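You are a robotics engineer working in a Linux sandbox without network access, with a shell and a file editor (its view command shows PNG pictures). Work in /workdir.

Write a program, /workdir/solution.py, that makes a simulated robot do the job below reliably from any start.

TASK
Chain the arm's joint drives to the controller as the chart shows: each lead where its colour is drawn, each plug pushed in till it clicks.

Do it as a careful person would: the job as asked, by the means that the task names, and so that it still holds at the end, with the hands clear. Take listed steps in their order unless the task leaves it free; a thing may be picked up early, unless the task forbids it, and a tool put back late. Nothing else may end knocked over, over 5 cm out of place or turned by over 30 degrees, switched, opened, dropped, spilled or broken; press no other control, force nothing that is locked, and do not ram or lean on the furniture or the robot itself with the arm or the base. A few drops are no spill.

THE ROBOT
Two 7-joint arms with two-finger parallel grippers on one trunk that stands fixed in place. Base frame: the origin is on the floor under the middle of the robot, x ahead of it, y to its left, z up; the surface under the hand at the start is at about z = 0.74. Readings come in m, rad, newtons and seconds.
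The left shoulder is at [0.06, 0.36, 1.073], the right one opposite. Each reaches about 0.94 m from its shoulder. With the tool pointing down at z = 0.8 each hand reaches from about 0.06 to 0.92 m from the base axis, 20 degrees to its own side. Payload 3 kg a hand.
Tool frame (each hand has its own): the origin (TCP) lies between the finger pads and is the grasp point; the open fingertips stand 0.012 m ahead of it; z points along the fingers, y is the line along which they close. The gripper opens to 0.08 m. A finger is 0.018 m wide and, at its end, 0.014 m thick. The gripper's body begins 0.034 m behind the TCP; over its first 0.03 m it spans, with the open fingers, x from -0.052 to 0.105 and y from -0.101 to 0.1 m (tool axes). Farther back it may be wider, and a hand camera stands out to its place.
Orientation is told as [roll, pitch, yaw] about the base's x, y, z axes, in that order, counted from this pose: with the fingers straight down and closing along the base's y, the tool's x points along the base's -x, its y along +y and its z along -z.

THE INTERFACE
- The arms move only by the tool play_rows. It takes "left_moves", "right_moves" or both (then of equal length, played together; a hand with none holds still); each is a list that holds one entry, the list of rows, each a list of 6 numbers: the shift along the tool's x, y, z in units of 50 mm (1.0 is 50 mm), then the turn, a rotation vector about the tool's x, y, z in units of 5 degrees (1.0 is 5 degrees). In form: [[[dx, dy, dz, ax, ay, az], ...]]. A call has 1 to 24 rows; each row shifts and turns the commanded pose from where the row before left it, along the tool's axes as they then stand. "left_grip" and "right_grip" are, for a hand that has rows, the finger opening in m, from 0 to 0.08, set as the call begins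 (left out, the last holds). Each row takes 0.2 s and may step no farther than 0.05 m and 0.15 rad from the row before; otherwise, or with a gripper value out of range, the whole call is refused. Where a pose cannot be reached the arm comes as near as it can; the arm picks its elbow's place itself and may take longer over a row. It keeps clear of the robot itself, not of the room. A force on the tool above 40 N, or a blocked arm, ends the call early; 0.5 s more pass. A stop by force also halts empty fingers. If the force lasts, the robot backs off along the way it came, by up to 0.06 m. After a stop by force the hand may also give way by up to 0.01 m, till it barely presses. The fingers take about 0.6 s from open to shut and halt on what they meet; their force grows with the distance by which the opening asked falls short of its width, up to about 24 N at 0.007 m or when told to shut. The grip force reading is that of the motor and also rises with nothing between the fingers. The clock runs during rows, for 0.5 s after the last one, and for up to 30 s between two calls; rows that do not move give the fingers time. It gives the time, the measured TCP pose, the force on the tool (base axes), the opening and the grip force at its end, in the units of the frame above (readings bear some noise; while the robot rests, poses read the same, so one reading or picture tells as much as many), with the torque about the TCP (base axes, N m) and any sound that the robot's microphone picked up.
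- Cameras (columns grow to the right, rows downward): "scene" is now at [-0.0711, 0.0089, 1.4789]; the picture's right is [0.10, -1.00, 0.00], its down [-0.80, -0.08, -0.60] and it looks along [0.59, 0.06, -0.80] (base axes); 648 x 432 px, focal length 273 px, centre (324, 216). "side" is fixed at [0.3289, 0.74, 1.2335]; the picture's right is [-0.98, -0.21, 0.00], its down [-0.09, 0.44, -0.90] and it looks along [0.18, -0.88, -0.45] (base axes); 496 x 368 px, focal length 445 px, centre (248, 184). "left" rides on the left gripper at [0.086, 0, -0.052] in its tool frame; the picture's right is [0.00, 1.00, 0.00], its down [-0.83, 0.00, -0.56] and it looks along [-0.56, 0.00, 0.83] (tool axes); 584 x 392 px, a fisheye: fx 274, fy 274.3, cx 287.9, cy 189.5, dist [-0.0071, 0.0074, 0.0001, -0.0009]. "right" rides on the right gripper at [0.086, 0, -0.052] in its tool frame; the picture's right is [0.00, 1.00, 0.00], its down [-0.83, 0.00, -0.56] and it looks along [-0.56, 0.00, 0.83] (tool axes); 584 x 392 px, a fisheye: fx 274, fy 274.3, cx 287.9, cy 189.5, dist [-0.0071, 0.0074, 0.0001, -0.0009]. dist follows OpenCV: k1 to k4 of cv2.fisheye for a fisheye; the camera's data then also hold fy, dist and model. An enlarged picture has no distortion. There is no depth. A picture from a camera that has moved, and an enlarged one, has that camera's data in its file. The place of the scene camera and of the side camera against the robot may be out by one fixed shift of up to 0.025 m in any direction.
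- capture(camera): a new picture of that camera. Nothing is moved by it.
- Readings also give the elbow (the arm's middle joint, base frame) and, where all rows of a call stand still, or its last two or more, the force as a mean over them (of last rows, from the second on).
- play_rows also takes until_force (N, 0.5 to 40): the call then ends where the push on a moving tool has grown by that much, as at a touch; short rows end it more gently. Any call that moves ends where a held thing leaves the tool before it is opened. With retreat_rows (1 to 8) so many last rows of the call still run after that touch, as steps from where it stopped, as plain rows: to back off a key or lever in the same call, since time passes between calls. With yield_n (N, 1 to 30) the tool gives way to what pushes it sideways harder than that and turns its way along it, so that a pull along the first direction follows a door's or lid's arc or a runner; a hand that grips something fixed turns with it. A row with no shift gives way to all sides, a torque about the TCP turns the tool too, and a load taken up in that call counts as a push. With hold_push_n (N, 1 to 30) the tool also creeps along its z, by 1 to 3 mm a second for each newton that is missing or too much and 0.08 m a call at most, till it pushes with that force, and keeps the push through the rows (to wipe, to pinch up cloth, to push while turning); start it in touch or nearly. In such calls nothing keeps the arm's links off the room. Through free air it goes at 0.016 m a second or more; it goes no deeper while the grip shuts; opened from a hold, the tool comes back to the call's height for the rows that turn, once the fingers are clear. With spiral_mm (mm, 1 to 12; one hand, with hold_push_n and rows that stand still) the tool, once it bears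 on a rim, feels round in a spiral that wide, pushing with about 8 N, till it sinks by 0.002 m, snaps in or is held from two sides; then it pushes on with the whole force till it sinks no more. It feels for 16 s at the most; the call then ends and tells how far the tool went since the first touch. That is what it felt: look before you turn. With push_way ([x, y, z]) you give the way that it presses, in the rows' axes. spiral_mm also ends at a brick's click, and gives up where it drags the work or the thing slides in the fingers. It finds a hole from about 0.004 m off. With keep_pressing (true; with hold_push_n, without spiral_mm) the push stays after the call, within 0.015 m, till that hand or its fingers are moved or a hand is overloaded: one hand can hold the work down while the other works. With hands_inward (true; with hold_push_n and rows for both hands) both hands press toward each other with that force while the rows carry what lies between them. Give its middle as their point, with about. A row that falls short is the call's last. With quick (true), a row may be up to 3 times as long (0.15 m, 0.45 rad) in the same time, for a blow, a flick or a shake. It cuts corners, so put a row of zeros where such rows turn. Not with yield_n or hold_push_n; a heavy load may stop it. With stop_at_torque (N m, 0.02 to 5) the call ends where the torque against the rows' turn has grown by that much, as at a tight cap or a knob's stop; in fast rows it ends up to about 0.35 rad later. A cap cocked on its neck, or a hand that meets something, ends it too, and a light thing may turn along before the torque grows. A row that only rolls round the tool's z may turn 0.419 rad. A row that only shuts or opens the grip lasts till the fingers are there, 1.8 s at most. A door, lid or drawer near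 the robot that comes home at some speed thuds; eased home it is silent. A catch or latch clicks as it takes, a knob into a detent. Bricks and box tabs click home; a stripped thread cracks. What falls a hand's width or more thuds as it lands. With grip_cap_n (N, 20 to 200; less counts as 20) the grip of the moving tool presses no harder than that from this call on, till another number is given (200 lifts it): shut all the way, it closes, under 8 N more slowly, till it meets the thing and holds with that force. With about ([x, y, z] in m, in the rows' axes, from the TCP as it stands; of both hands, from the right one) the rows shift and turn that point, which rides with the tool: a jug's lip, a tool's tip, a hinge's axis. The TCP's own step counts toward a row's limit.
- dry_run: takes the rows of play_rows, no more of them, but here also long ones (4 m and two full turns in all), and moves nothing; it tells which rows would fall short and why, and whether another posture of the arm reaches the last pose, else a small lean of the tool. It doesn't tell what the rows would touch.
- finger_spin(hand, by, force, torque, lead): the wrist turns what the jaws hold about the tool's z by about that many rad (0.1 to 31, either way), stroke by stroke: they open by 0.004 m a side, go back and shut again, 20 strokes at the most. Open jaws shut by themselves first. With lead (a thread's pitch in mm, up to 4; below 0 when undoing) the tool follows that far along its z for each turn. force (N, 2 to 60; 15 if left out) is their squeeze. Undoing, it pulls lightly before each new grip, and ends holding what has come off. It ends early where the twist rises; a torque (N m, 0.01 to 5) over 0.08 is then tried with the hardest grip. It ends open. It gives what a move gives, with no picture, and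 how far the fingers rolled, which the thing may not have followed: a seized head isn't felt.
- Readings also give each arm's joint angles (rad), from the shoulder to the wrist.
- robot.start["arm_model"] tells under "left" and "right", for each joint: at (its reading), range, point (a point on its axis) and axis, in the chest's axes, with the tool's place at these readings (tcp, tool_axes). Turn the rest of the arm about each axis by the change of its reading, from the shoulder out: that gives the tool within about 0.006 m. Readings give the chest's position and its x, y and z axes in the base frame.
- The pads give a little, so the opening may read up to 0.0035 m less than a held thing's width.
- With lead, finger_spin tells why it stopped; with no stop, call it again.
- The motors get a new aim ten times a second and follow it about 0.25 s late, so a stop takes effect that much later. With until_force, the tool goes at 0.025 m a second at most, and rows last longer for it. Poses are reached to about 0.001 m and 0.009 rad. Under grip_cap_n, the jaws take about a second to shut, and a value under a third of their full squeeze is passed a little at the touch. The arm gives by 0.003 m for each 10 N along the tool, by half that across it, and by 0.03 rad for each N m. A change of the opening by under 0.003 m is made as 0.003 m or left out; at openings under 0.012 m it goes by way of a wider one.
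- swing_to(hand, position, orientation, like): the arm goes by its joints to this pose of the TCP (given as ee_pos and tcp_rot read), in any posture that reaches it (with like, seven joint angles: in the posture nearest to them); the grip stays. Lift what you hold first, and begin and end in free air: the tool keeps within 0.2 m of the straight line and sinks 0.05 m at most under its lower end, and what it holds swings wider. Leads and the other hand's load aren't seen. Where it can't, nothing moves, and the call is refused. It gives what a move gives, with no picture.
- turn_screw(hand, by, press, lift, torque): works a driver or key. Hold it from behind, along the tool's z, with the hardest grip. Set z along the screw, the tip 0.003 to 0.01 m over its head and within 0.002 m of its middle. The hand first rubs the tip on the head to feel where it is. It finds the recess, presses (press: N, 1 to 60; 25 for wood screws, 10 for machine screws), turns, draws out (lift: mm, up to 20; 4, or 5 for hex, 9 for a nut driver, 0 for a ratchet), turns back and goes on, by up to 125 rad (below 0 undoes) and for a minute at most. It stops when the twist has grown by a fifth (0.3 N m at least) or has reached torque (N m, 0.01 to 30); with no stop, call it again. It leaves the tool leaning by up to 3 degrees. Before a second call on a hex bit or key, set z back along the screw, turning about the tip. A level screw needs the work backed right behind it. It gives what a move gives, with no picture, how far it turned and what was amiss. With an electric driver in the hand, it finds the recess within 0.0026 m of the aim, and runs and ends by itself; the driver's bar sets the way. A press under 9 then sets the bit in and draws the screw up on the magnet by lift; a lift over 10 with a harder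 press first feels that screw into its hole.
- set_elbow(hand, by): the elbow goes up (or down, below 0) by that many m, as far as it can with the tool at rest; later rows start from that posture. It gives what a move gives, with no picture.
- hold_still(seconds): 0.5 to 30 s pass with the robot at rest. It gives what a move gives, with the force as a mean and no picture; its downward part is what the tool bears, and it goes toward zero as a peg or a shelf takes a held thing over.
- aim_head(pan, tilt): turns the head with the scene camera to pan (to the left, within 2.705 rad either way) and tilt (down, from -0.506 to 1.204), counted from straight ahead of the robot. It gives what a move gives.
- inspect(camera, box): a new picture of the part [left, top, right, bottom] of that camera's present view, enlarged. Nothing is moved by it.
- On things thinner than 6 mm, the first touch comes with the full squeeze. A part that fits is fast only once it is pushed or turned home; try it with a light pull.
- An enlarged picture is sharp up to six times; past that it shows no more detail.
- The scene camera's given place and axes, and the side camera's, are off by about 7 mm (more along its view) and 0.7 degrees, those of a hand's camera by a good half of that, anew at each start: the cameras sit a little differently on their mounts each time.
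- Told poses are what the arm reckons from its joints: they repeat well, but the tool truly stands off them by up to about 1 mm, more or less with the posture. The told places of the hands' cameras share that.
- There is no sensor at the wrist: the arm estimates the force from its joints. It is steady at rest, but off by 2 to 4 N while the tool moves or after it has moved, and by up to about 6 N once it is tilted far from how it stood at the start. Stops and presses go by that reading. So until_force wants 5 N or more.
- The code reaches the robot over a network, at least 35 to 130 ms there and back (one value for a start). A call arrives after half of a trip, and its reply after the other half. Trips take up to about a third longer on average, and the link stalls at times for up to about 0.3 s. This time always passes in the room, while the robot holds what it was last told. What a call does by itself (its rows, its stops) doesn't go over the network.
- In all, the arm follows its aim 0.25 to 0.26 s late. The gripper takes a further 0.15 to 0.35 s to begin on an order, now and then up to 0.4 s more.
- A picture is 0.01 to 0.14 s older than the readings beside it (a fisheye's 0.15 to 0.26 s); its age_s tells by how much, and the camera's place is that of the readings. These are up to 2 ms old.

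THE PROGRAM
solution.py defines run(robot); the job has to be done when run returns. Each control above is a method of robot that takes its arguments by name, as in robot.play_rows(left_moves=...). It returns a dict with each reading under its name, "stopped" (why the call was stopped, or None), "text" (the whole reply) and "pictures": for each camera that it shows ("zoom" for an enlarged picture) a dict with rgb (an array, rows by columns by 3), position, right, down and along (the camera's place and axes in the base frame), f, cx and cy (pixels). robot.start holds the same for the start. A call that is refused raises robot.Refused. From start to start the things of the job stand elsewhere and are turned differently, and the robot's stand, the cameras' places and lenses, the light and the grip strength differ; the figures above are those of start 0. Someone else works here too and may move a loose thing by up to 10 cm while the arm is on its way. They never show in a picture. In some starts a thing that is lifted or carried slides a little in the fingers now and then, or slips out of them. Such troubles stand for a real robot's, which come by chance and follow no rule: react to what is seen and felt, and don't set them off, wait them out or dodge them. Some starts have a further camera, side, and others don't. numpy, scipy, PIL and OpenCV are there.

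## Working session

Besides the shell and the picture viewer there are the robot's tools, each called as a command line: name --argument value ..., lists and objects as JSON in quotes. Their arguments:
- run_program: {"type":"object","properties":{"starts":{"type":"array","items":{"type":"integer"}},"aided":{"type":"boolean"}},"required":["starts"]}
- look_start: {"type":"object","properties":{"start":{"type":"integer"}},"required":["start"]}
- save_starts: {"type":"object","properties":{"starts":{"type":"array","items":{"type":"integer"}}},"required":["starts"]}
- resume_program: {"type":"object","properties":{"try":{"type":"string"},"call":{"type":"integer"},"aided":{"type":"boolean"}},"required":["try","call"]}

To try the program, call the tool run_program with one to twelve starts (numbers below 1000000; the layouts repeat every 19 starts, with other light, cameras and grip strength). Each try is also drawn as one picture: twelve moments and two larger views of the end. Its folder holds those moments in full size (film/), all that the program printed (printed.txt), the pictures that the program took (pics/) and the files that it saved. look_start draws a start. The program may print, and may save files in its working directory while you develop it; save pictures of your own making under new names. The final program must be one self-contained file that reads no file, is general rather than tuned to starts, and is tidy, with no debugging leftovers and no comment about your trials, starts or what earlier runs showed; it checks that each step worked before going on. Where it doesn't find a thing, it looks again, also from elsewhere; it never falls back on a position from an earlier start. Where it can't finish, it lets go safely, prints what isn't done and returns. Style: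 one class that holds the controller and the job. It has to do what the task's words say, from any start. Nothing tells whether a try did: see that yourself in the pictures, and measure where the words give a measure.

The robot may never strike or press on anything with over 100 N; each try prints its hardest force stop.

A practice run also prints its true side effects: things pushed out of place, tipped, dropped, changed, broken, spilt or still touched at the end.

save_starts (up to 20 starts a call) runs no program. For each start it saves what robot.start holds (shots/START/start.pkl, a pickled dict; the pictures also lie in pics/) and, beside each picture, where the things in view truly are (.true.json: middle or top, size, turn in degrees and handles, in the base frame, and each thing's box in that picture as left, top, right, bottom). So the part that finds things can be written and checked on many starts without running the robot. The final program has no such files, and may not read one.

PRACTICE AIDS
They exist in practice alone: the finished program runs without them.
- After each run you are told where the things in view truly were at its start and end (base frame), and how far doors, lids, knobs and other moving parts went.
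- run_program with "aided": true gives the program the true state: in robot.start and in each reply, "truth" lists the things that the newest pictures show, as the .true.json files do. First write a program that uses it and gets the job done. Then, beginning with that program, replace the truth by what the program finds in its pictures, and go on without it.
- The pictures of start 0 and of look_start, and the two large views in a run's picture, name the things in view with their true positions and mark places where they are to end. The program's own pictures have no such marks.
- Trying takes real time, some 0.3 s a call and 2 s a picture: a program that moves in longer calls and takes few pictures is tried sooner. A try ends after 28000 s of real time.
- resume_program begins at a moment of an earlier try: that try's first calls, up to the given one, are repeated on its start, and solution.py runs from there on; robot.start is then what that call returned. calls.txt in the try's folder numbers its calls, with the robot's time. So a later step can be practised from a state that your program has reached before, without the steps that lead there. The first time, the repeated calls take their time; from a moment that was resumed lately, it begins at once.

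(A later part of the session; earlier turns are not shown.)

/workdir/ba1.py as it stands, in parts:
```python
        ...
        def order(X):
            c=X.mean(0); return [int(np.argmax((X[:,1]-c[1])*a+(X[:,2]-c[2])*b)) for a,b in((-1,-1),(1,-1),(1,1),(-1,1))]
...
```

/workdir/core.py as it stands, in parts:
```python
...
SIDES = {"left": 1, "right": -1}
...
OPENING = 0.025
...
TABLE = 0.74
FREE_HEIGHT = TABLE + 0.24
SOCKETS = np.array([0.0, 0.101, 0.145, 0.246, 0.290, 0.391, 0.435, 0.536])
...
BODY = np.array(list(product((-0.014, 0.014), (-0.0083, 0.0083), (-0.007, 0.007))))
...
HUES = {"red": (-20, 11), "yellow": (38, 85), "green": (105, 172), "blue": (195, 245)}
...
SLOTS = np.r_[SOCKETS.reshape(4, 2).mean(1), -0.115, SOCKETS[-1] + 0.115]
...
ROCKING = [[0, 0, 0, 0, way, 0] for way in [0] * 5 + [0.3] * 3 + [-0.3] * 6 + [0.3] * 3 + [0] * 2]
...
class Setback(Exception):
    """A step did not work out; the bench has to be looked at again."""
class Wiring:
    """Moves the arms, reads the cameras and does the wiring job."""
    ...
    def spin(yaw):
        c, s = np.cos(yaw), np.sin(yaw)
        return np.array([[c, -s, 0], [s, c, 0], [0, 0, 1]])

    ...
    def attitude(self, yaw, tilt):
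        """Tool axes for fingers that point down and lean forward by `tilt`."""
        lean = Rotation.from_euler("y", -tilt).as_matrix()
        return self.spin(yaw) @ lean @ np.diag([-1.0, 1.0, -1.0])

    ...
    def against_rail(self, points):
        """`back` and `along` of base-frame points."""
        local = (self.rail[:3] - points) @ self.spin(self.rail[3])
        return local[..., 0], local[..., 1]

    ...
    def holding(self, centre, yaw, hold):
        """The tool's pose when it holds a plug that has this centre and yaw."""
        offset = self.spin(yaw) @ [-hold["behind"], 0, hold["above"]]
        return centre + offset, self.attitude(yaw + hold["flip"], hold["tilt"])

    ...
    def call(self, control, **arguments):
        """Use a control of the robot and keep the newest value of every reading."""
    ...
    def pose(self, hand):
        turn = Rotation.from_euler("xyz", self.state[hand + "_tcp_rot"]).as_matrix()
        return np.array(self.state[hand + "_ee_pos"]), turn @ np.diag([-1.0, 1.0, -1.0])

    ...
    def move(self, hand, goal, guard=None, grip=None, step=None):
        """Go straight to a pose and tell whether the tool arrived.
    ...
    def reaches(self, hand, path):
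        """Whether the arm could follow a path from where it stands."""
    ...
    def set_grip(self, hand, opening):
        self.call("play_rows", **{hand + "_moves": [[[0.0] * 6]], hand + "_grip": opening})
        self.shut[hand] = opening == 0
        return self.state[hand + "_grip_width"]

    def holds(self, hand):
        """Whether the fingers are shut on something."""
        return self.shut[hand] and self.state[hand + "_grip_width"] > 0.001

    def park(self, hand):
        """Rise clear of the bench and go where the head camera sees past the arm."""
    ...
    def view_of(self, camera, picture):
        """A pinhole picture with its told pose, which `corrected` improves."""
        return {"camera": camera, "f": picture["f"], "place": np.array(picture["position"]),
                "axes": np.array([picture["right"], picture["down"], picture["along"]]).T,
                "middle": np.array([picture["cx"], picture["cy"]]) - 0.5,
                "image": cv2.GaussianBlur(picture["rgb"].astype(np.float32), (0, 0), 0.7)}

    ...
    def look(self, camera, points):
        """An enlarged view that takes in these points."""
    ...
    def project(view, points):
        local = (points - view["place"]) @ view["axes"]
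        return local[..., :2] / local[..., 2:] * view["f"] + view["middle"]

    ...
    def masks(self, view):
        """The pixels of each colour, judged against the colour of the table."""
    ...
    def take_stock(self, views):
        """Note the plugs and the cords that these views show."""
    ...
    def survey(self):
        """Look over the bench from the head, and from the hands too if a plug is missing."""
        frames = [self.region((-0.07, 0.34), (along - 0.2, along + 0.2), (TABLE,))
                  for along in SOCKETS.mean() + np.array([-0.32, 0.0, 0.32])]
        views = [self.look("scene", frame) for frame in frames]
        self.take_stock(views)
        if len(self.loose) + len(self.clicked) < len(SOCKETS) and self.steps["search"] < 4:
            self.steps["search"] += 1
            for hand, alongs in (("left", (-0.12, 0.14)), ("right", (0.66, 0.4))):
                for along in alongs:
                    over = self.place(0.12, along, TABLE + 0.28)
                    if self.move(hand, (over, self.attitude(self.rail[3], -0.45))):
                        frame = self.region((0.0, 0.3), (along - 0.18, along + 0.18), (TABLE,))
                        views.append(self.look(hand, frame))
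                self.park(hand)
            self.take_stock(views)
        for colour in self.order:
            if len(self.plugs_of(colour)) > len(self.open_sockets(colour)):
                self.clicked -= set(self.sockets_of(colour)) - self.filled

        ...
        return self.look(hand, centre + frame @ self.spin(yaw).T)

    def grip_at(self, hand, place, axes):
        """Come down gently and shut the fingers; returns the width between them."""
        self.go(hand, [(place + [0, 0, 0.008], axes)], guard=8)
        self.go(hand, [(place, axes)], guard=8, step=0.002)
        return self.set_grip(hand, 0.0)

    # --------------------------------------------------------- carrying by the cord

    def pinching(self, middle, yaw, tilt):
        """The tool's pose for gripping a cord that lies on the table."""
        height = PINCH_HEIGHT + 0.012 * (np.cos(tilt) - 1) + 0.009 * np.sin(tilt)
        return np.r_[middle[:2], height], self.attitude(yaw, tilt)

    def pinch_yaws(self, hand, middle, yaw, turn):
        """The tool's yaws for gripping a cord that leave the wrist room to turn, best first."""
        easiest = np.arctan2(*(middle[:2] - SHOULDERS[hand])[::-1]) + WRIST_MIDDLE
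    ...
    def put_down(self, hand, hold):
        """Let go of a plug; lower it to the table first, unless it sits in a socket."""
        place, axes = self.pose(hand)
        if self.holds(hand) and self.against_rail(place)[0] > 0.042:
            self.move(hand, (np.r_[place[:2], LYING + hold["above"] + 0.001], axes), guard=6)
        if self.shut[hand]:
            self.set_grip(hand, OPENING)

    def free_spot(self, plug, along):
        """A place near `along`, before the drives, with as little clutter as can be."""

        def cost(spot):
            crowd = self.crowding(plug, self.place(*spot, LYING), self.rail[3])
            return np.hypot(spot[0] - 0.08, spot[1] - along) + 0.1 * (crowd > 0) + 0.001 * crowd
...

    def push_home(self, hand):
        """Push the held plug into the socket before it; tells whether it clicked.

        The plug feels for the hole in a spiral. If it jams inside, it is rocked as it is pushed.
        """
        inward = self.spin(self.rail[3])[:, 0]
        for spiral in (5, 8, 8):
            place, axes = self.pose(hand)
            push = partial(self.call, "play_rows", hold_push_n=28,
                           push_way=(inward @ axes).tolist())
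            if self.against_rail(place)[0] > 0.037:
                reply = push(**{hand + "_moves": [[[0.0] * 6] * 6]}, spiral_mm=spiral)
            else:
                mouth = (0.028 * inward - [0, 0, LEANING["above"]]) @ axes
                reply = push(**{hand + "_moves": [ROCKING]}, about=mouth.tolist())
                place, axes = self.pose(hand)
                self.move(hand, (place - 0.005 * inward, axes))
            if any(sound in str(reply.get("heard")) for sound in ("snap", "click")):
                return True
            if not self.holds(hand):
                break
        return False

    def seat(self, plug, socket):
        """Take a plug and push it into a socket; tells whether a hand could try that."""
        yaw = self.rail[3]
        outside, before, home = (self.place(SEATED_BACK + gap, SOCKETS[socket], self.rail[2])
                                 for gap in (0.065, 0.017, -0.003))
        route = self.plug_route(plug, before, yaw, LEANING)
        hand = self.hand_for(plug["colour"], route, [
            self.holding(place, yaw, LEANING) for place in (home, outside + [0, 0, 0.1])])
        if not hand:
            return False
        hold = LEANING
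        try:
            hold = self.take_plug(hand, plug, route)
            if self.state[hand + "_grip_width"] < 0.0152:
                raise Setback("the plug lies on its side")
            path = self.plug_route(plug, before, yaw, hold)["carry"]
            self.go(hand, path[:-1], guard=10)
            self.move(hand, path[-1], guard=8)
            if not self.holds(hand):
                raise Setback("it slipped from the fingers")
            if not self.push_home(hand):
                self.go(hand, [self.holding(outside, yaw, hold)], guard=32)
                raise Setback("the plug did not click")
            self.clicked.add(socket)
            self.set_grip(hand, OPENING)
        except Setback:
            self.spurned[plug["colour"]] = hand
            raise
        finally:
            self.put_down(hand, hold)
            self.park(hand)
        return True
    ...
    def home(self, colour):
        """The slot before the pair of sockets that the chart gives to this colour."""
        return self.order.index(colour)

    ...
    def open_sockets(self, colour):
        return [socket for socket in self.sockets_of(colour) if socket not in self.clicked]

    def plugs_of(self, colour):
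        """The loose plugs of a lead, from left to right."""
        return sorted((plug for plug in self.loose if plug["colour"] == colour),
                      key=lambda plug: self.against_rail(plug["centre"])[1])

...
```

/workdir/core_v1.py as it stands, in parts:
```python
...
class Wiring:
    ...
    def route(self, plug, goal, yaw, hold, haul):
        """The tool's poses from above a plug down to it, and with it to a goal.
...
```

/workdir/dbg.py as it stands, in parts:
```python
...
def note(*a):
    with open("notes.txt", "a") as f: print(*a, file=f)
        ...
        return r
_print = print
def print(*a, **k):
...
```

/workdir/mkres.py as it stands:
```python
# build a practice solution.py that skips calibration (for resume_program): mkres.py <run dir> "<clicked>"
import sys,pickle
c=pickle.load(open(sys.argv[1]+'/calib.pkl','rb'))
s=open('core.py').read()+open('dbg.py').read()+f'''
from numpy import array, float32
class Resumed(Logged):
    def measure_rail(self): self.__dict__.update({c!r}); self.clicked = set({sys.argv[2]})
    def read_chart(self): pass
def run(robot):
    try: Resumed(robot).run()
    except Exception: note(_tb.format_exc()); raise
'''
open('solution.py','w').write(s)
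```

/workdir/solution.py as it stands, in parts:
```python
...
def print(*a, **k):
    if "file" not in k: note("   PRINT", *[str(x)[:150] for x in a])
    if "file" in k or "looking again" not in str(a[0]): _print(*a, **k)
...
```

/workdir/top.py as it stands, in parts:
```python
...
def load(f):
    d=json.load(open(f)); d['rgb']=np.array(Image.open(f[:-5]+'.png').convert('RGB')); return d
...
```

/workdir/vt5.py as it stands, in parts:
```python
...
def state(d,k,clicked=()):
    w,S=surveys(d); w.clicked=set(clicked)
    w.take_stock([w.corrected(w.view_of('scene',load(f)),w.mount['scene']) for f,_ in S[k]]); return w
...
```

View /workdir/view/f.png

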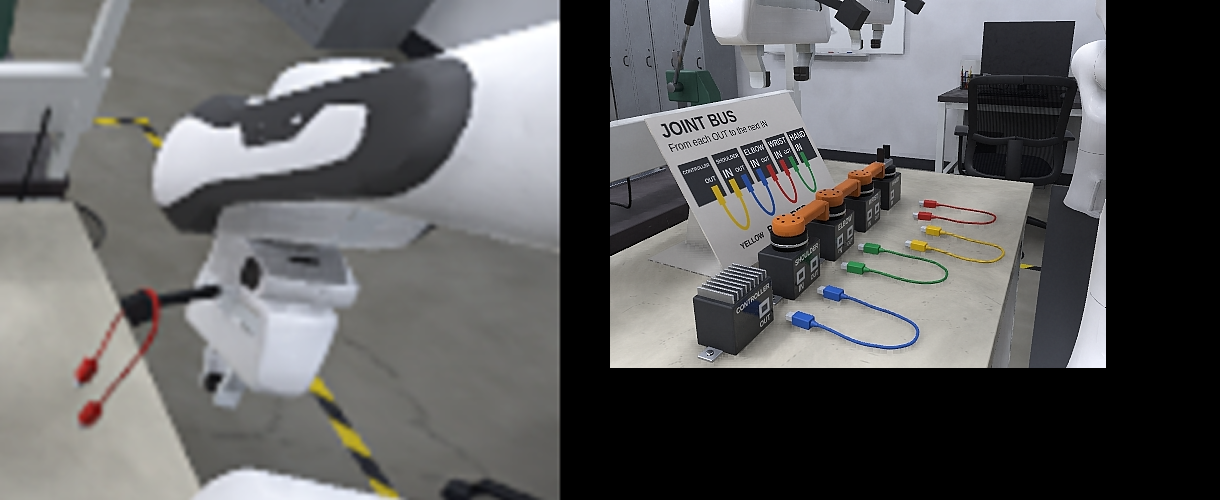

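```bash
cd /workdir && cat > patch8.py <<'EOF'
s=open('core_v7.py').read()
a=s.index('    def push_home(self, hand):'); b=s.index('    def seat(self, plug, socket):')
s=s[:a]+'''    def sag(self, hand, colour, hold):
        """How much lower than thought a plug sits in the fingers, as seen from behind it.

        It is a setback if the plug has slid or tipped so far that a push would tip it over.
        """
        if not self.holds(hand):
            raise Setback("it slipped from the fingers")
        turn = self.spin(self.rail[3])
        rear = self.pose(hand)[0] + turn @ [hold["behind"] - 0.014, 0, -hold["above"]]
        view = self.look(hand, rear + 4 * BODY * [0, 1, 1] @ turn.T)
        rises, asides = np.mgrid[-0.02:0.016:0.0005, -0.0065:0.007:0.001]
        pixels = self.project(view, rear + np.dstack([0 * rises, asides, rises]) @ turn.T)
        seen = cv2.remap(np.uint8(self.masks(view)[colour]), np.float32(pixels), None,
                         cv2.INTER_NEAREST)
        body = rises[seen.mean(1) > 0.8, 0]
        if len(body) < 16:
            return 0.0
        sag = 0.0012 - (body[0] + body[-1]) / 2     # a strip of its top is in sight, too
        if abs(sag) > 0.0035 or np.ptp(body) > 0.024:
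            raise Setback("the plug has shifted in the fingers")
        return sag

    def push_home(self, hand, colour, hold, aim):
        """Push the held plug from the pose `aim` into the socket before it, till it clicks.

        The plug feels for the hole in a spiral. If it jams inside, it is rocked as it is pushed.
        """
        inward = self.spin(self.rail[3])[:, 0]
        push = partial(self.call, "play_rows", hold_push_n=28, push_way=(inward @ aim[1]).tolist())
        self.move(hand, aim, guard=8)
        for spiral in (5, 8, 11):
            sag = self.sag(hand, colour, hold)
            if self.against_rail(self.pose(hand)[0])[0] > 0.037:
                self.move(hand, (aim[0] + [0, 0, sag], aim[1]), guard=15)
                reply = push(**{hand + "_moves": [[[0.0] * 6] * 6]}, spiral_mm=spiral)
            else:
                mouth = (0.028 * inward - [0, 0, hold["above"]]) @ aim[1]
                reply = push(**{hand + "_moves": [ROCKING]}, about=mouth.tolist())
                place, axes = self.pose(hand)
                self.move(hand, (place - 0.005 * inward, axes))
            if any(sound in str(reply.get("heard")) for sound in ("snap", "click")):
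                return
        raise Setback("the plug did not click")

'''+s[b:]
old=s[s.index('            self.move(hand, path[-1], guard=8)\n            if not self.holds(hand):'):s.index('            self.clicked.add(socket)')]
s=s.replace(old,'''            self.push_home(hand, plug["colour"], hold, path[-1])
''')
old='''            self.set_grip(hand, OPENING)
        except Setback:
            self.spurned[plug["colour"]] = hand
            raise
'''
assert s.count(old)==1
s=s.replace(old,'''            self.set_grip(hand, OPENING)
        except Setback:
            self.spurned[plug["colour"]] = hand
            if self.holds(hand) and self.against_rail(self.pose(hand)[0])[0] < 0.055:
                self.move(hand, self.holding(outside, yaw, hold), guard=32)
            raise
''')
open('core.py','w').write(s)
EOF
python patch8.py && diff core_v7.py core.py | tail -30 && awk 'length>100' core.py
python - <<'EOF'
import pickle
c=pickle.load(open('/workdir/runs/035_start5/calib.pkl','rb'))
s=open('/workdir/core.py').read()+f'''
from numpy import array, float32
def run(robot):
    robot.start["pictures"] = {{c: robot.capture(camera=c)["pictures"][c] for c in ("scene", "left", "right")}}
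    robot.start.update({{k: v for k, v in robot.hold_still(seconds=0.5).items() if k != "pictures"}})
    w = Wiring(robot); w.__dict__.update({c!r}); hand = "left"
    def show(tag):
        w.call("hold_still", seconds=0.6); r = w.call("capture", camera=hand); t = list(r.get("truth") or [])
        t += w.call("capture", camera="scene").get("truth") or []
        print(tag, np.round(w.pose(hand)[0], 3), sorted({{tuple(q["centre"]) for q in t if q["name"].startswith("network") and q["centre"][1] > 0.3}}))
    show("start")
    along = -0.115
    for back, h, tilt in ((0.05, 0.24, 0), (0.05, 0.10, 0), (0.03, 0.10, 40), (0.03, 0.10, 65), (0.0, 0.12, 85), (-0.05, 0.2, 85), (0.0, 0.26, 0)):
        ok = w.move(hand, (w.place(back, along, TABLE + h), w.attitude(w.rail[3], np.radians(tilt))), guard=10 if h < 0.15 else None)
        show("%s %s" % (tilt, ok))
'''
open('/workdir/solution.py','w').write(s)
EOF
```

```text
>         push = partial(self.call, "play_rows", hold_push_n=28, push_way=(inward @ aim[1]).tolist())
>         self.move(hand, aim, guard=8)
>         for spiral in (5, 8, 11):
>             sag = self.sag(hand, colour, hold)
>             if self.against_rail(self.pose(hand)[0])[0] > 0.037:
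>                 self.move(hand, (aim[0] + [0, 0, sag], aim[1]), guard=15)
974c997
<                 mouth = (0.028 * inward - [0, 0, LEANING["above"]]) @ axes
---
>                 mouth = (0.028 * inward - [0, 0, hold["above"]]) @ aim[1]
979,982c1002,1003
<                 return True
<             if not self.holds(hand):
<                 break
<         return False
---
>                 return
>         raise Setback("the plug did not click")
1001,1006c1022
<             self.move(hand, path[-1], guard=8)
<             if not self.holds(hand):
<                 raise Setback("it slipped from the fingers")
<             if not self.push_home(hand):
<                 self.go(hand, [self.holding(outside, yaw, hold)], guard=32)
<                 raise Setback("the plug did not click")
---
>             self.push_home(hand, plug["colour"], hold, path[-1])
1010a1027,1028
>             if self.holds(hand) and self.against_rail(self.pose(hand)[0])[0] < 0.055:
>                 self.move(hand, self.holding(outside, yaw, hold), guard=32)
```

resume_program --try "035_start5" --call 265 --aided true

```text
start 5: the program ran to its end; ended at 524 s after 38 calls; force stops 1, the hardest at 41 N; side effects: bus blue lead is still touched; picture: runs/036_start5/film.png
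truly, at the start (base frame, m): network lead middle [0.5, -0.128, 0.743]; network plug middle [0.573, -0.052, 0.747], turned -67.0 degrees; network plug middle [0.606, -0.129, 0.747], turned -67.0 degrees; network lead middle [0.51, 0.212, 0.743]; network plug middle [0.614, 0.23, 0.747], turned -104.0 degrees; network plug middle [0.594, 0.148, 0.747], turned -104.0 degrees; network lead middle [0.426, -0.302, 0.743]; network plug middle [0.506, -0.234, 0.747], turned -73.0 degrees; network plug middle [0.53, -0.314, 0.747], turned -73.0 degrees; network lead middle [0.497, 0.04, 0.743]; network plug middle [0.592, 0.085, 0.747], turned -88.0 degrees; network plug middle [0.594, 0.001, 0.747], turned -88.0 degrees; wiring chart middle [0.874, -0.022, 0.873], turned -91.0 degrees
truly, at the end (base frame, m): network lead middle [0.5, -0.128, 0.743]; network plug middle [0.573, -0.052, 0.747], turned -67.0 degrees; network plug middle [0.606, -0.129, 0.747], turned -67.0 degrees; network lead middle [0.572, 0.361, 1.022]; network plug middle [0.561, 0.385, 0.925], turned -51.0 degrees; network plug middle [0.596, 0.34, 0.926], turned -53.0 degrees; network lead middle [0.502, -0.41, 0.743]; network plug middle [0.596, -0.358, 0.747], turned -87.0 degrees; network plug middle [0.6, -0.447, 0.747], turned -84.0 degrees; network lead middle [0.552, -0.247, 0.759]; network plug middle [0.646, -0.197, 0.774], turned -90.0 degrees; network plug middle [0.646, -0.298, 0.774], turned -90.0 degrees
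start [0.33 0.58 1.08] [(0.204, 0.604, 1.003), (0.214, 0.618, 1.003), (0.233, 0.586, 1.102), (0.237, 0.591, 1.102), (0.242, 0.558, 1.009), (0.252, 0.569, 1.008)]
0 True [0.606 0.354 0.978] [(0.517, 0.392, 0.9), (0.518, 0.379, 0.898), (0.523, 0.36, 1.001), (0.523, 0.365, 1.001), (0.551, 0.343, 0.909), (0.552, 0.331, 0.911)]
0 True [0.607 0.354 0.84 ] [(0.489, 0.376, 0.767), (0.514, 0.363, 0.864), (0.536, 0.341, 0.768), (0.536, 0.345, 0.768)]
40 True [0.627 0.353 0.84 ] [(0.484, 0.383, 0.766), (0.5, 0.377, 0.859), (0.53, 0.341, 0.766)]
65 False [0.628 0.354 0.84 ] [(0.483, 0.383, 0.766), (0.498, 0.378, 0.858), (0.531, 0.341, 0.766)]
85 False [0.629 0.354 0.842] [(0.483, 0.383, 0.766), (0.499, 0.377, 0.859), (0.531, 0.341, 0.766)]
85 False [0.631 0.354 0.844] [(0.484, 0.383, 0.766), (0.502, 0.377, 0.859), (0.532, 0.341, 0.766)]
0 True [0.657 0.355 1.   ] [(0.55, 0.378, 0.925), (0.559, 0.382, 0.925), (0.568, 0.357, 1.022), (0.572, 0.36, 1.022), (0.581, 0.327, 0.926), (0.593, 0.335, 0.926)]
```

```bash
cd /workdir && wc -l core.py core_v7.py solution.py && ls runs | tail -3 && tail -42 runs/036_start5/calls.txt | tr '\n' ';'
```

```text
  1247 core.py
  1229 core_v7.py
  1265 solution.py
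  3741 total
035_start5
035_start9
036_start5
262 484.9 s play_rows;263 489.4 s play_rows;264 491.2 s swing_to;265 491.4 s capture;266 491.5 s capture;267 491.6 s capture;268 491.8 s capture;269 493.0 s hold_still;270 494.2 s hold_still;271 494.4 s capture;272 494.5 s capture;273 497.4 s play_rows;274 498.6 s hold_still;275 498.8 s capture;276 498.9 s capture;277 505.1 s play_rows;278 506.4 s hold_still;279 506.5 s capture;280 506.7 s capture;281 509.1 s play_rows;282 510.3 s hold_still;283 510.4 s capture;284 510.6 s capture;285 511.4 s play_rows;286 512.3 s play_rows;287 513.5 s hold_still;288 513.6 s capture;289 513.8 s capture;290 514.6 s play_rows;291 515.5 s play_rows;292 516.7 s hold_still;293 516.8 s capture;294 517.0 s capture;295 517.8 s play_rows;296 518.6 s play_rows;297 519.8 s hold_still;298 520.0 s capture;299 520.1 s capture;300 522.1 s play_rows;301 523.4 s hold_still;302 523.5 s capture;303 523.6 s capture;
```

View /workdir/runs/036_start5/film.png

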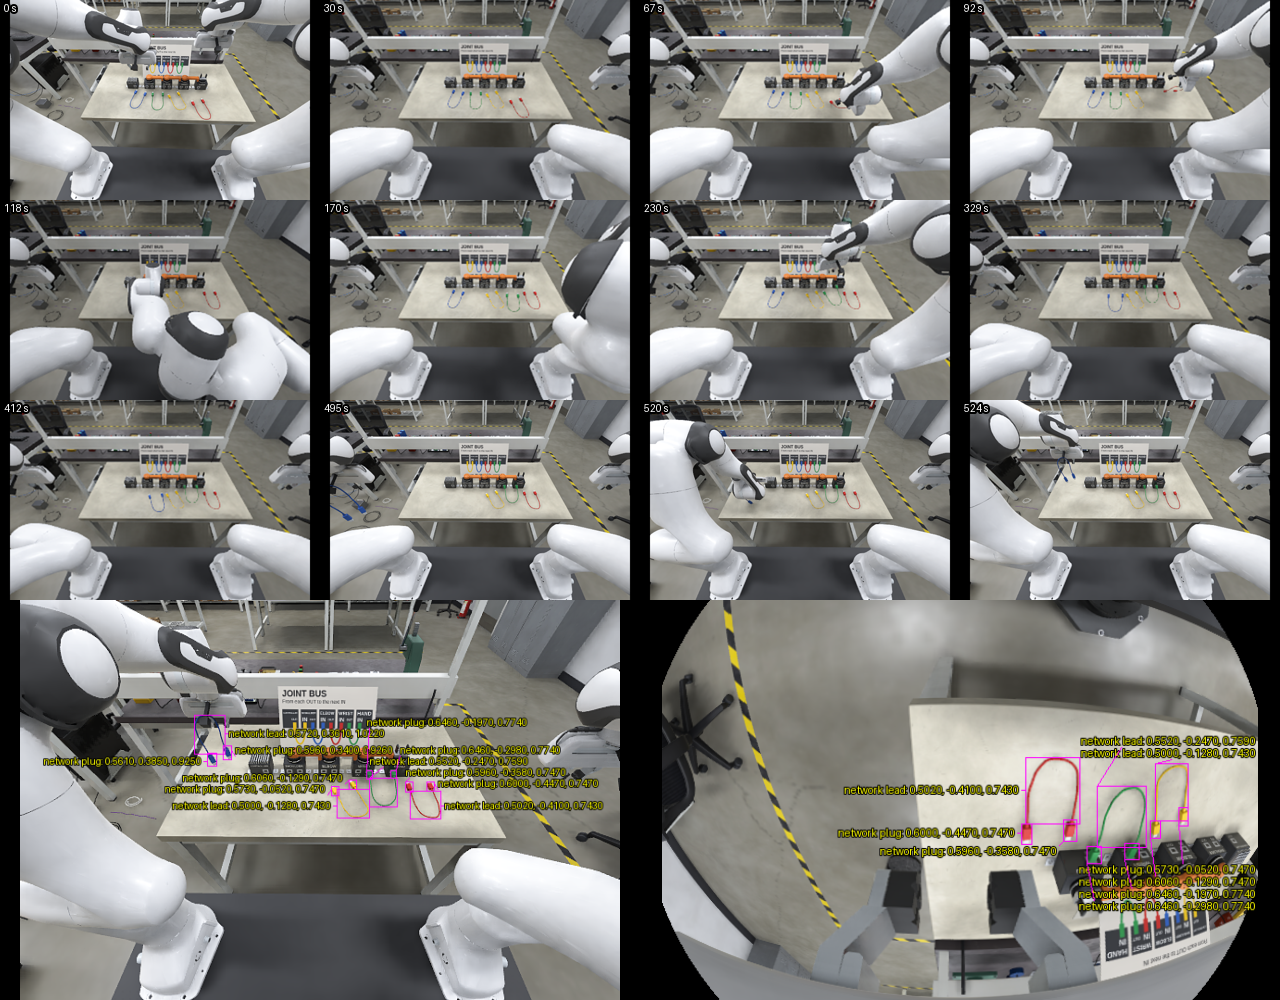

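```bash
cd /workdir && cat > mkshed.py <<'EOF'
import pickle,sys
c=pickle.load(open('/workdir/runs/035_start5/calib.pkl','rb'))
s=open('/workdir/core.py').read()+f'''
from numpy import array, float32
def run(robot):
    robot.start["pictures"] = {{c: robot.capture(camera=c)["pictures"][c] for c in ("scene", "left", "right")}}
    robot.start.update({{k: v for k, v in robot.hold_still(seconds=0.5).items() if k != "pictures"}})
    w = Wiring(robot); w.__dict__.update({c!r}); hand = "left"
    def rel(p): b, a = w.against_rail(np.array(p)); return (int(b*1e3), int(a*1e3), int((p[2]-TABLE)*1e3))
    def show(tag):
        w.call("hold_still", seconds=0.6); t = list(w.call("capture", camera=hand).get("truth") or [])
        t += w.call("capture", camera="scene").get("truth") or []
        print(tag, rel(w.pose(hand)[0]), sorted({{(q["name"][8], *rel(q["centre"])) for q in t if q["name"].startswith("network") and rel(q["centre"])[1] < 265}}))
    along = {sys.argv[1]}
    for back, h, tilt in {sys.argv[2]}:
        ok = w.move(hand, (w.place(back, along, TABLE + h), w.attitude(w.rail[3], np.radians(tilt))), guard=10 if h < 0.15 else None)
        show("%s %s" % (tilt, ok))
'''
open('/workdir/solution.py','w').write(s)
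EOF
python mkshed.py 0.195 "((0.06,0.26,0),(0.04,0.2,26),(0.04,0.125,26),(0.07,0.09,30),(0.07,0.035,30),(0.035,0.035,30),(0.04,0.12,26),(0.08,0.26,0))"; python -c "
import pickle;print(pickle.load(open('/workdir/runs/035_start5/calib.pkl','rb'))['order'])"
```

```text
['yellow', 'blue', 'red', 'green']
```

resume_program --try "035_start5" --call 265 --aided true

```text
start 5: the program ran to its end; ended at 528 s after 36 calls; force stops 0; side effects: bus blue lead is still touched; bus blue lead b does not stay where it was left; picture: runs/037_start5/film.png
truly, at the start (base frame, m): network lead middle [0.5, -0.128, 0.743]; network plug middle [0.573, -0.052, 0.747], turned -67.0 degrees; network plug middle [0.606, -0.129, 0.747], turned -67.0 degrees; network lead middle [0.51, 0.212, 0.743]; network plug middle [0.614, 0.23, 0.747], turned -104.0 degrees; network plug middle [0.594, 0.148, 0.747], turned -104.0 degrees; network lead middle [0.426, -0.302, 0.743]; network plug middle [0.506, -0.234, 0.747], turned -73.0 degrees; network plug middle [0.53, -0.314, 0.747], turned -73.0 degrees; network lead middle [0.497, 0.04, 0.743]; network plug middle [0.592, 0.085, 0.747], turned -88.0 degrees; network plug middle [0.594, 0.001, 0.747], turned -88.0 degrees; wiring chart middle [0.874, -0.022, 0.873], turned -91.0 degrees
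truly, at the end (base frame, m): network lead middle [0.5, -0.128, 0.743]; network plug middle [0.573, -0.052, 0.747], turned -67.0 degrees; network plug middle [0.606, -0.129, 0.747], turned -67.0 degrees; network lead middle [0.507, 0.052, 1.019]; network plug middle [0.521, 0.08, 0.913], turned -83.0 degrees; network plug middle [0.517, 0.014, 0.934], turned -87.0 degrees; network lead middle [0.502, -0.41, 0.743]; network plug middle [0.596, -0.358, 0.747], turned -87.0 degrees; network plug middle [0.6, -0.447, 0.747], turned -84.0 degrees; network lead middle [0.552, -0.247, 0.759]; network plug middle [0.646, -0.197, 0.774], turned -90.0 degrees; network plug middle [0.646, -0.298, 0.774], turned -90.0 degrees; wiring chart middle [0.874, -0.022, 0.873], turned -91.0 degrees
0 True (61, 194, 258) [('l', 150, 194, 280), ('l', 150, 198, 280), ('p', 139, 243, 195), ('p', 140, 232, 191), ('p', 161, 185, 178), ('p', 162, 196, 179)]
26 True (39, 195, 200) [('l', 157, 192, 176), ('l', 158, 191, 177), ('p', 145, 233, 88), ('p', 149, 223, 87), ('p', 169, 176, 70), ('p', 180, 163, 71)]
26 True (40, 194, 124) [('l', 146, 181, 121), ('p', 136, 219, 26), ('p', 167, 158, 27)]
30 True (69, 195, 89) [('l', 142, 173, 110), ('p', 129, 217, 22), ('p', 162, 149, 25)]
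30 True (70, 194, 34) [('l', 140, 171, 66), ('p', 147, 144, 13), ('p', 191, 236, 7)]
30 True (35, 195, 34) [('l', 196, 188, 35), ('p', 271, 244, 8), ('p', 297, 170, 7)]
26 True (39, 195, 120) [('l', 165, 194, 99), ('p', 193, 244, 24), ('p', 226, 178, 17)]
0 True (80, 194, 260) [('l', 156, 186, 278), ('l', 171, 188, 278), ('p', 147, 224, 193), ('p', 155, 159, 172), ('p', 171, 226, 193), ('p', 205, 167, 177)]
```

```bash
cd /workdir && sed -i 's/w.attitude(w.rail\[3\], np.radians(tilt))/w.attitude(w.rail[3] - np.pi \/ 2, np.radians(tilt))/; s/show("%s %s" % (tilt, ok))/show("%s %s %s" % (tilt, ok, w.state[hand + "_joint angles"]))/' mkshed.py && python mkshed.py 0.12 "((0.12,0.26,0),(0.12,0.25,60),(0.12,0.24,90),(0.12,0.24,105),(0.12,0.25,120),(0.12,0.28,60),(0.12,0.28,0))"
```

```text
(no output)
```

resume_program --try "035_start5" --call 265 --aided true

```text
start 5: the program ran to its end; ended at 520 s after 32 calls; force stops 0; side effects: none; picture: runs/038_start5/film.png
truly, at the start (base frame, m): network lead middle [0.5, -0.128, 0.743]; network plug middle [0.573, -0.052, 0.747], turned -67.0 degrees; network plug middle [0.606, -0.129, 0.747], turned -67.0 degrees; network lead middle [0.51, 0.212, 0.743]; network plug middle [0.614, 0.23, 0.747], turned -104.0 degrees; network plug middle [0.594, 0.148, 0.747], turned -104.0 degrees; network lead middle [0.426, -0.302, 0.743]; network plug middle [0.506, -0.234, 0.747], turned -73.0 degrees; network plug middle [0.53, -0.314, 0.747], turned -73.0 degrees; network lead middle [0.497, 0.04, 0.743]; network plug middle [0.592, 0.085, 0.747], turned -88.0 degrees; network plug middle [0.594, 0.001, 0.747], turned -88.0 degrees; wiring chart middle [0.874, -0.022, 0.873], turned -91.0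 degrees
truly, at the end (base frame, m): network lead middle [0.5, -0.128, 0.743]; network plug middle [0.573, -0.052, 0.747], turned -67.0 degrees; network plug middle [0.606, -0.129, 0.747], turned -67.0 degrees; network lead middle [0.438, 0.3, 0.744]; network plug middle [0.531, 0.256, 0.747], turned -140.0 degrees; network plug middle [0.483, 0.209, 0.748], turned -129.0 degrees; network lead middle [0.502, -0.41, 0.743]; network plug middle [0.596, -0.358, 0.747], turned -87.0 degrees; network plug middle [0.6, -0.447, 0.747], turned -84.0 degrees; network lead middle [0.552, -0.247, 0.759]; network plug middle [0.646, -0.197, 0.774], turned -90.0 degrees; network plug middle [0.646, -0.298, 0.774], turned -90.0 degrees; wiring chart middle [0.874, -0.022, 0.873], turned -91.0 degrees
0 True [0.606, 0.045, -0.14, 2.211, 0.016, 0.888, -1.108] (121, 119, 258) [('l', 105, 32, 282), ('l', 106, 31, 282), ('p', 67, 24, 183), ('p', 68, 19, 183), ('p', 125, 51, 187), ('p', 126, 47, 187)]
60 True [0.436, 0.086, -0.216, 2.34, 1.36, 1.052, -2.307] (119, 120, 249) [('l', 122, 11, 155), ('l', 123, 8, 155), ('p', 109, -3, 40), ('p', 109, 9, 41), ('p', 143, 50, 79), ('p', 145, 43, 77)]
90 True [0.344, 0.316, -0.274, 2.323, 1.695, 1.602, -2.623] (120, 119, 240) [('l', 219, -61, 4), ('p', 126, -17, 7), ('p', 174, 29, 8)]
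105 True [0.264, 0.463, -0.223, 2.279, 1.78, 1.88, -2.705] (120, 119, 239) [('l', 219, -61, 4), ('p', 126, -17, 7), ('p', 174, 29, 8)]
120 True [0.195, 0.579, -0.148, 2.238, 1.862, 2.114, -2.749] (119, 119, 250) [('l', 219, -61, 4), ('p', 126, -17, 7), ('p', 174, 29, 8)]
60 True [0.433, 0.026, -0.216, 2.337, 1.318, 1.063, -2.231] (119, 120, 280) [('l', 219, -61, 4), ('p', 126, -17, 7), ('p', 174, 29, 8)]
0 True [0.524, 0.019, -0.056, 2.185, 0.0, 0.935, -1.1] (120, 120, 279) [('l', 219, -61, 4), ('p', 126, -17, 7), ('p', 174, 29, 8)]
```

```bash
cd /workdir && python - <<'EOF'
import glob,json,cv2,pickle,numpy as np
from core import *
class R: start={"pictures":{}}
res=[]
for d in sorted(glob.glob('runs/03[345]_*')):
    w=Wiring(R); w.__dict__.update(pickle.load(open(d+'/calib.pkl','rb')))
    for hand in SIDES:
        for f in sorted(glob.glob(d+'/pics/*_%s.png'%hand))[1:]:
            pic=json.load(open(f[:-3]+'json')); pic['rgb']=cv2.imread(f)[...,::-1]
            m=w.masks(w.view_of(hand,pic)); res.append((f[5:],[round(100*m[c].mean(),2) for c in HUES]))
a=np.array([r[1] for r in res]); print(len(a),list(HUES),np.median(a,0),np.sort(a,0)[-3:])
EOF
cat > patch9.py <<'EOF'
s=open('core.py').read()
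old='''        views = [self.look("scene", frame) for frame in frames]
        self.take_stock(views)
        if len(self.loose) + len(self.clicked) < len(SOCKETS) and self.steps["search"] < 4:
'''
new='''        for _ in range(3):
            views = [self.look("scene", frame) for frame in frames]
            self.take_stock(views)
            lost = [colour for colour in self.order
                    if len(self.open_sockets(colour)) == 2 and not self.plugs_of(colour)]
            if not any(self.shed(hand, colour) for colour, hand in product(lost, SIDES)):
                break
        if len(self.loose) + len(self.clicked) < len(SOCKETS) and self.steps["search"] < 4:
'''
assert s.count(old)==1; s=s.replace(old,new)
old='''    # --------------------------------------------------------- carrying by the cord
'''
new='''    def shed(self, hand, colour):
        """If a lead hangs on a hand's camera, tip the hand on its side so that it slides off.

        Tells whether that was done.
        """
        picture = self.call("capture", camera=hand)["pictures"][hand]
        if self.masks(self.view_of(hand, picture))[colour].mean() < 0.015:
            return False
        side = SIDES[hand]
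        for aside in (0.11, 0.0, -0.1, -0.2):
            along = np.clip(SLOTS[self.home(colour)] + side * aside, 0.11, SOCKETS[-1] - 0.11)
            path = [(self.place(0.12, along, FREE_HEIGHT + 0.01),
                     self.attitude(self.rail[3] - side * np.pi / 2, tilt))
                    for tilt in np.radians([0, 55, 100, 55, 0])]
            if self.reaches(hand, path):
                for pose in path:
                    self.move(hand, pose)
                self.park(hand)
                return True
        return False

'''+old
assert s.count(old)==1; s=s.replace(old,new)
open('core.py','w').write(s)
d=open('dbg.py').read()
a=d.index('    def push_home(self, hand):'); b=d.index('_print = print')
d=d[:a]+'''    def sag(self, hand, colour, hold):
        r = super().sag(hand, colour, hold); note("   sag %.1f" % (r*1e3)); return r
    def shed(self, hand, colour):
        r = super().shed(hand, colour); note(" SHED", hand, colour, r); return r
    def push_home(self, hand, *a):
        ok = False; t = self.state["clock"]
        try: super().push_home(hand, *a); ok = True
        finally:
            p = self.pose(hand)[0]; b, a = self.against_rail(p)
            note("   push", ok, "%.1fs" % (self.state["clock"]-t), "back %.1f along %+.1f z %+.1f" % (b*1e3, 1e3*(a-SOCKETS[np.argmin(abs(SOCKETS-a))]), 1e3*(p[2]-self.rail[2])), "w", self.state[hand+"_grip_width"])
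'''+d[b:]
open('dbg.py','w').write(d)
EOF
python patch9.py && awk 'length>100' core.py; python mkres.py runs/035_start5 "[6,7]" && python -c "import ast;ast.parse(open('/workdir/solution.py').read())"
```

```text
99 ['red', 'yellow', 'green', 'blue'] [0.24 0.96 0.19 0.25] [[0.54 1.43 0.56 0.63]
 [0.55 1.43 0.56 0.64]
 [0.55 1.43 0.56 7.52]]
```

resume_program --try "035_start5" --call 265

```text
start 5: the program ran to its end; ended at 938 s after 266 calls; force stops 0; side effects: none; picture: runs/039_start5/film.png
truly, at the start (base frame, m): network lead middle [0.5, -0.128, 0.743]; network plug middle [0.573, -0.052, 0.747], turned -67.0 degrees; network plug middle [0.606, -0.129, 0.747], turned -67.0 degrees; network lead middle [0.51, 0.212, 0.743]; network plug middle [0.614, 0.23, 0.747], turned -104.0 degrees; network plug middle [0.594, 0.148, 0.747], turned -104.0 degrees; network lead middle [0.426, -0.302, 0.743]; network plug middle [0.506, -0.234, 0.747], turned -73.0 degrees; network plug middle [0.53, -0.314, 0.747], turned -73.0 degrees; network lead middle [0.497, 0.04, 0.743]; network plug middle [0.592, 0.085, 0.747], turned -88.0 degrees; network plug middle [0.594, 0.001, 0.747], turned -88.0 degrees; wiring chart middle [0.874, -0.022, 0.873], turned -91.0 degrees
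truly, at the end (base frame, m): network lead middle [0.552, 0.188, 0.76]; network plug middle [0.646, 0.238, 0.774], turned -90.0 degrees; network plug middle [0.646, 0.137, 0.774], turned -90.0 degrees; network lead middle [0.552, 0.042, 0.758]; network plug middle [0.646, 0.093, 0.774], turned -90.0 degrees; network plug middle [0.646, -0.008, 0.774], turned -90.0 degrees; network lead middle [0.551, -0.102, 0.762]; network plug middle [0.646, -0.052, 0.774], turned -90.0 degrees; network plug middle [0.646, -0.153, 0.775], turned -90.0 degrees; network lead middle [0.552, -0.247, 0.759]; network plug middle [0.646, -0.197, 0.774], turned -90.0 degrees; network plug middle [0.646, -0.298, 0.774], turned -90.0 degrees
All leads are plugged in.
```

```bash
cd /workdir && grep -E "SHED|BRING|SHIFT|PRINT|sag|push|miss" runs/039_start5/notes.txt | cut -c1-100 | tr -s ' ' | tr '\n' ';'
sed -i 's/\[colour\].mean() < 0.015:/[colour].mean() < 0.022:/' core.py && grep -n "0.022" core.py
cat > inject5.py <<'EOF'

# ---- practice only: every other plug is held badly, unknown to the controller; dry shedding ----
class Slid(Logged):
    def __init__(self, robot):
        super().__init__(robot); self.bad = False; self.k = 0; self.fake = False
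        self.rng = np.random.default_rng(int(robot.start["pictures"]["scene"]["rgb"].sum()) % 99991)
    def seat(self, plug, socket):
        self.k += 1; self.bad = self.k % 2 == 1
        try: return super().seat(plug, socket)
        finally: self.bad = False
    def take_plug(self, hand, plug, route):
        if not self.bad: return super().take_plug(hand, plug, route)
        up, aft = self.rng.uniform(0.002, 0.009), self.rng.uniform(-0.003, 0.003)
        note("   FAULT up %.1f aft %.1f" % (up*1e3, aft*1e3))
        h = route["hold"]
        got = super().take_plug(hand, plug, dict(route, hold=dict(h, above=h["above"]+up, behind=h["behind"]+aft)))
        return dict(got, above=got["above"]-up, behind=got["behind"]-aft)
    def masks(self, view):
        m = super().masks(view)
        return {c: np.ones((2, 2)) for c in m} if self.fake else m
    def wire(self):
        super().wire(); self.fake = True
        for hand, colour in product(SIDES, self.order[::3] + [self.order[1]]):
            self.shed(hand, colour)
def run(robot):
    try: Slid(robot).run()
    except Exception: note(_tb.format_exc()); raise
EOF
cat core.py dbg.py inject5.py > solution.py
```

```text
 SHED left blue True; BRING blue to 195 ; sag -0.3; push True 7.3s back 28.9 along +0.3 z +9.4 w 0.0162; sag -0.0; push True 7.8s back 28.2 along +1.0 z +9.2 w 0.0162; BRING yellow to 50 ; sag -0.5; push True 7.6s back 28.5 along +1.0 z +10.1 w 0.0161; sag 0.2; push True 7.2s back 27.2 along +0.8 z +10.0 w 0.0161; BRING red to 340 ; sag -0.5; push True 8.2s back 28.0 along +0.2 z +9.5 w 0.0162; sag -0.1; push True 7.6s back 27.9 along +0.1 z +10.3 w 0.0161; PRINT All leads are plugged in.;321:            if oddness < best[0] and 0.00022 < sizes.min() and sizes.max() < 0.00034:
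751:        if self.masks(self.view_of(hand, picture))[colour].mean() < 0.022:
```

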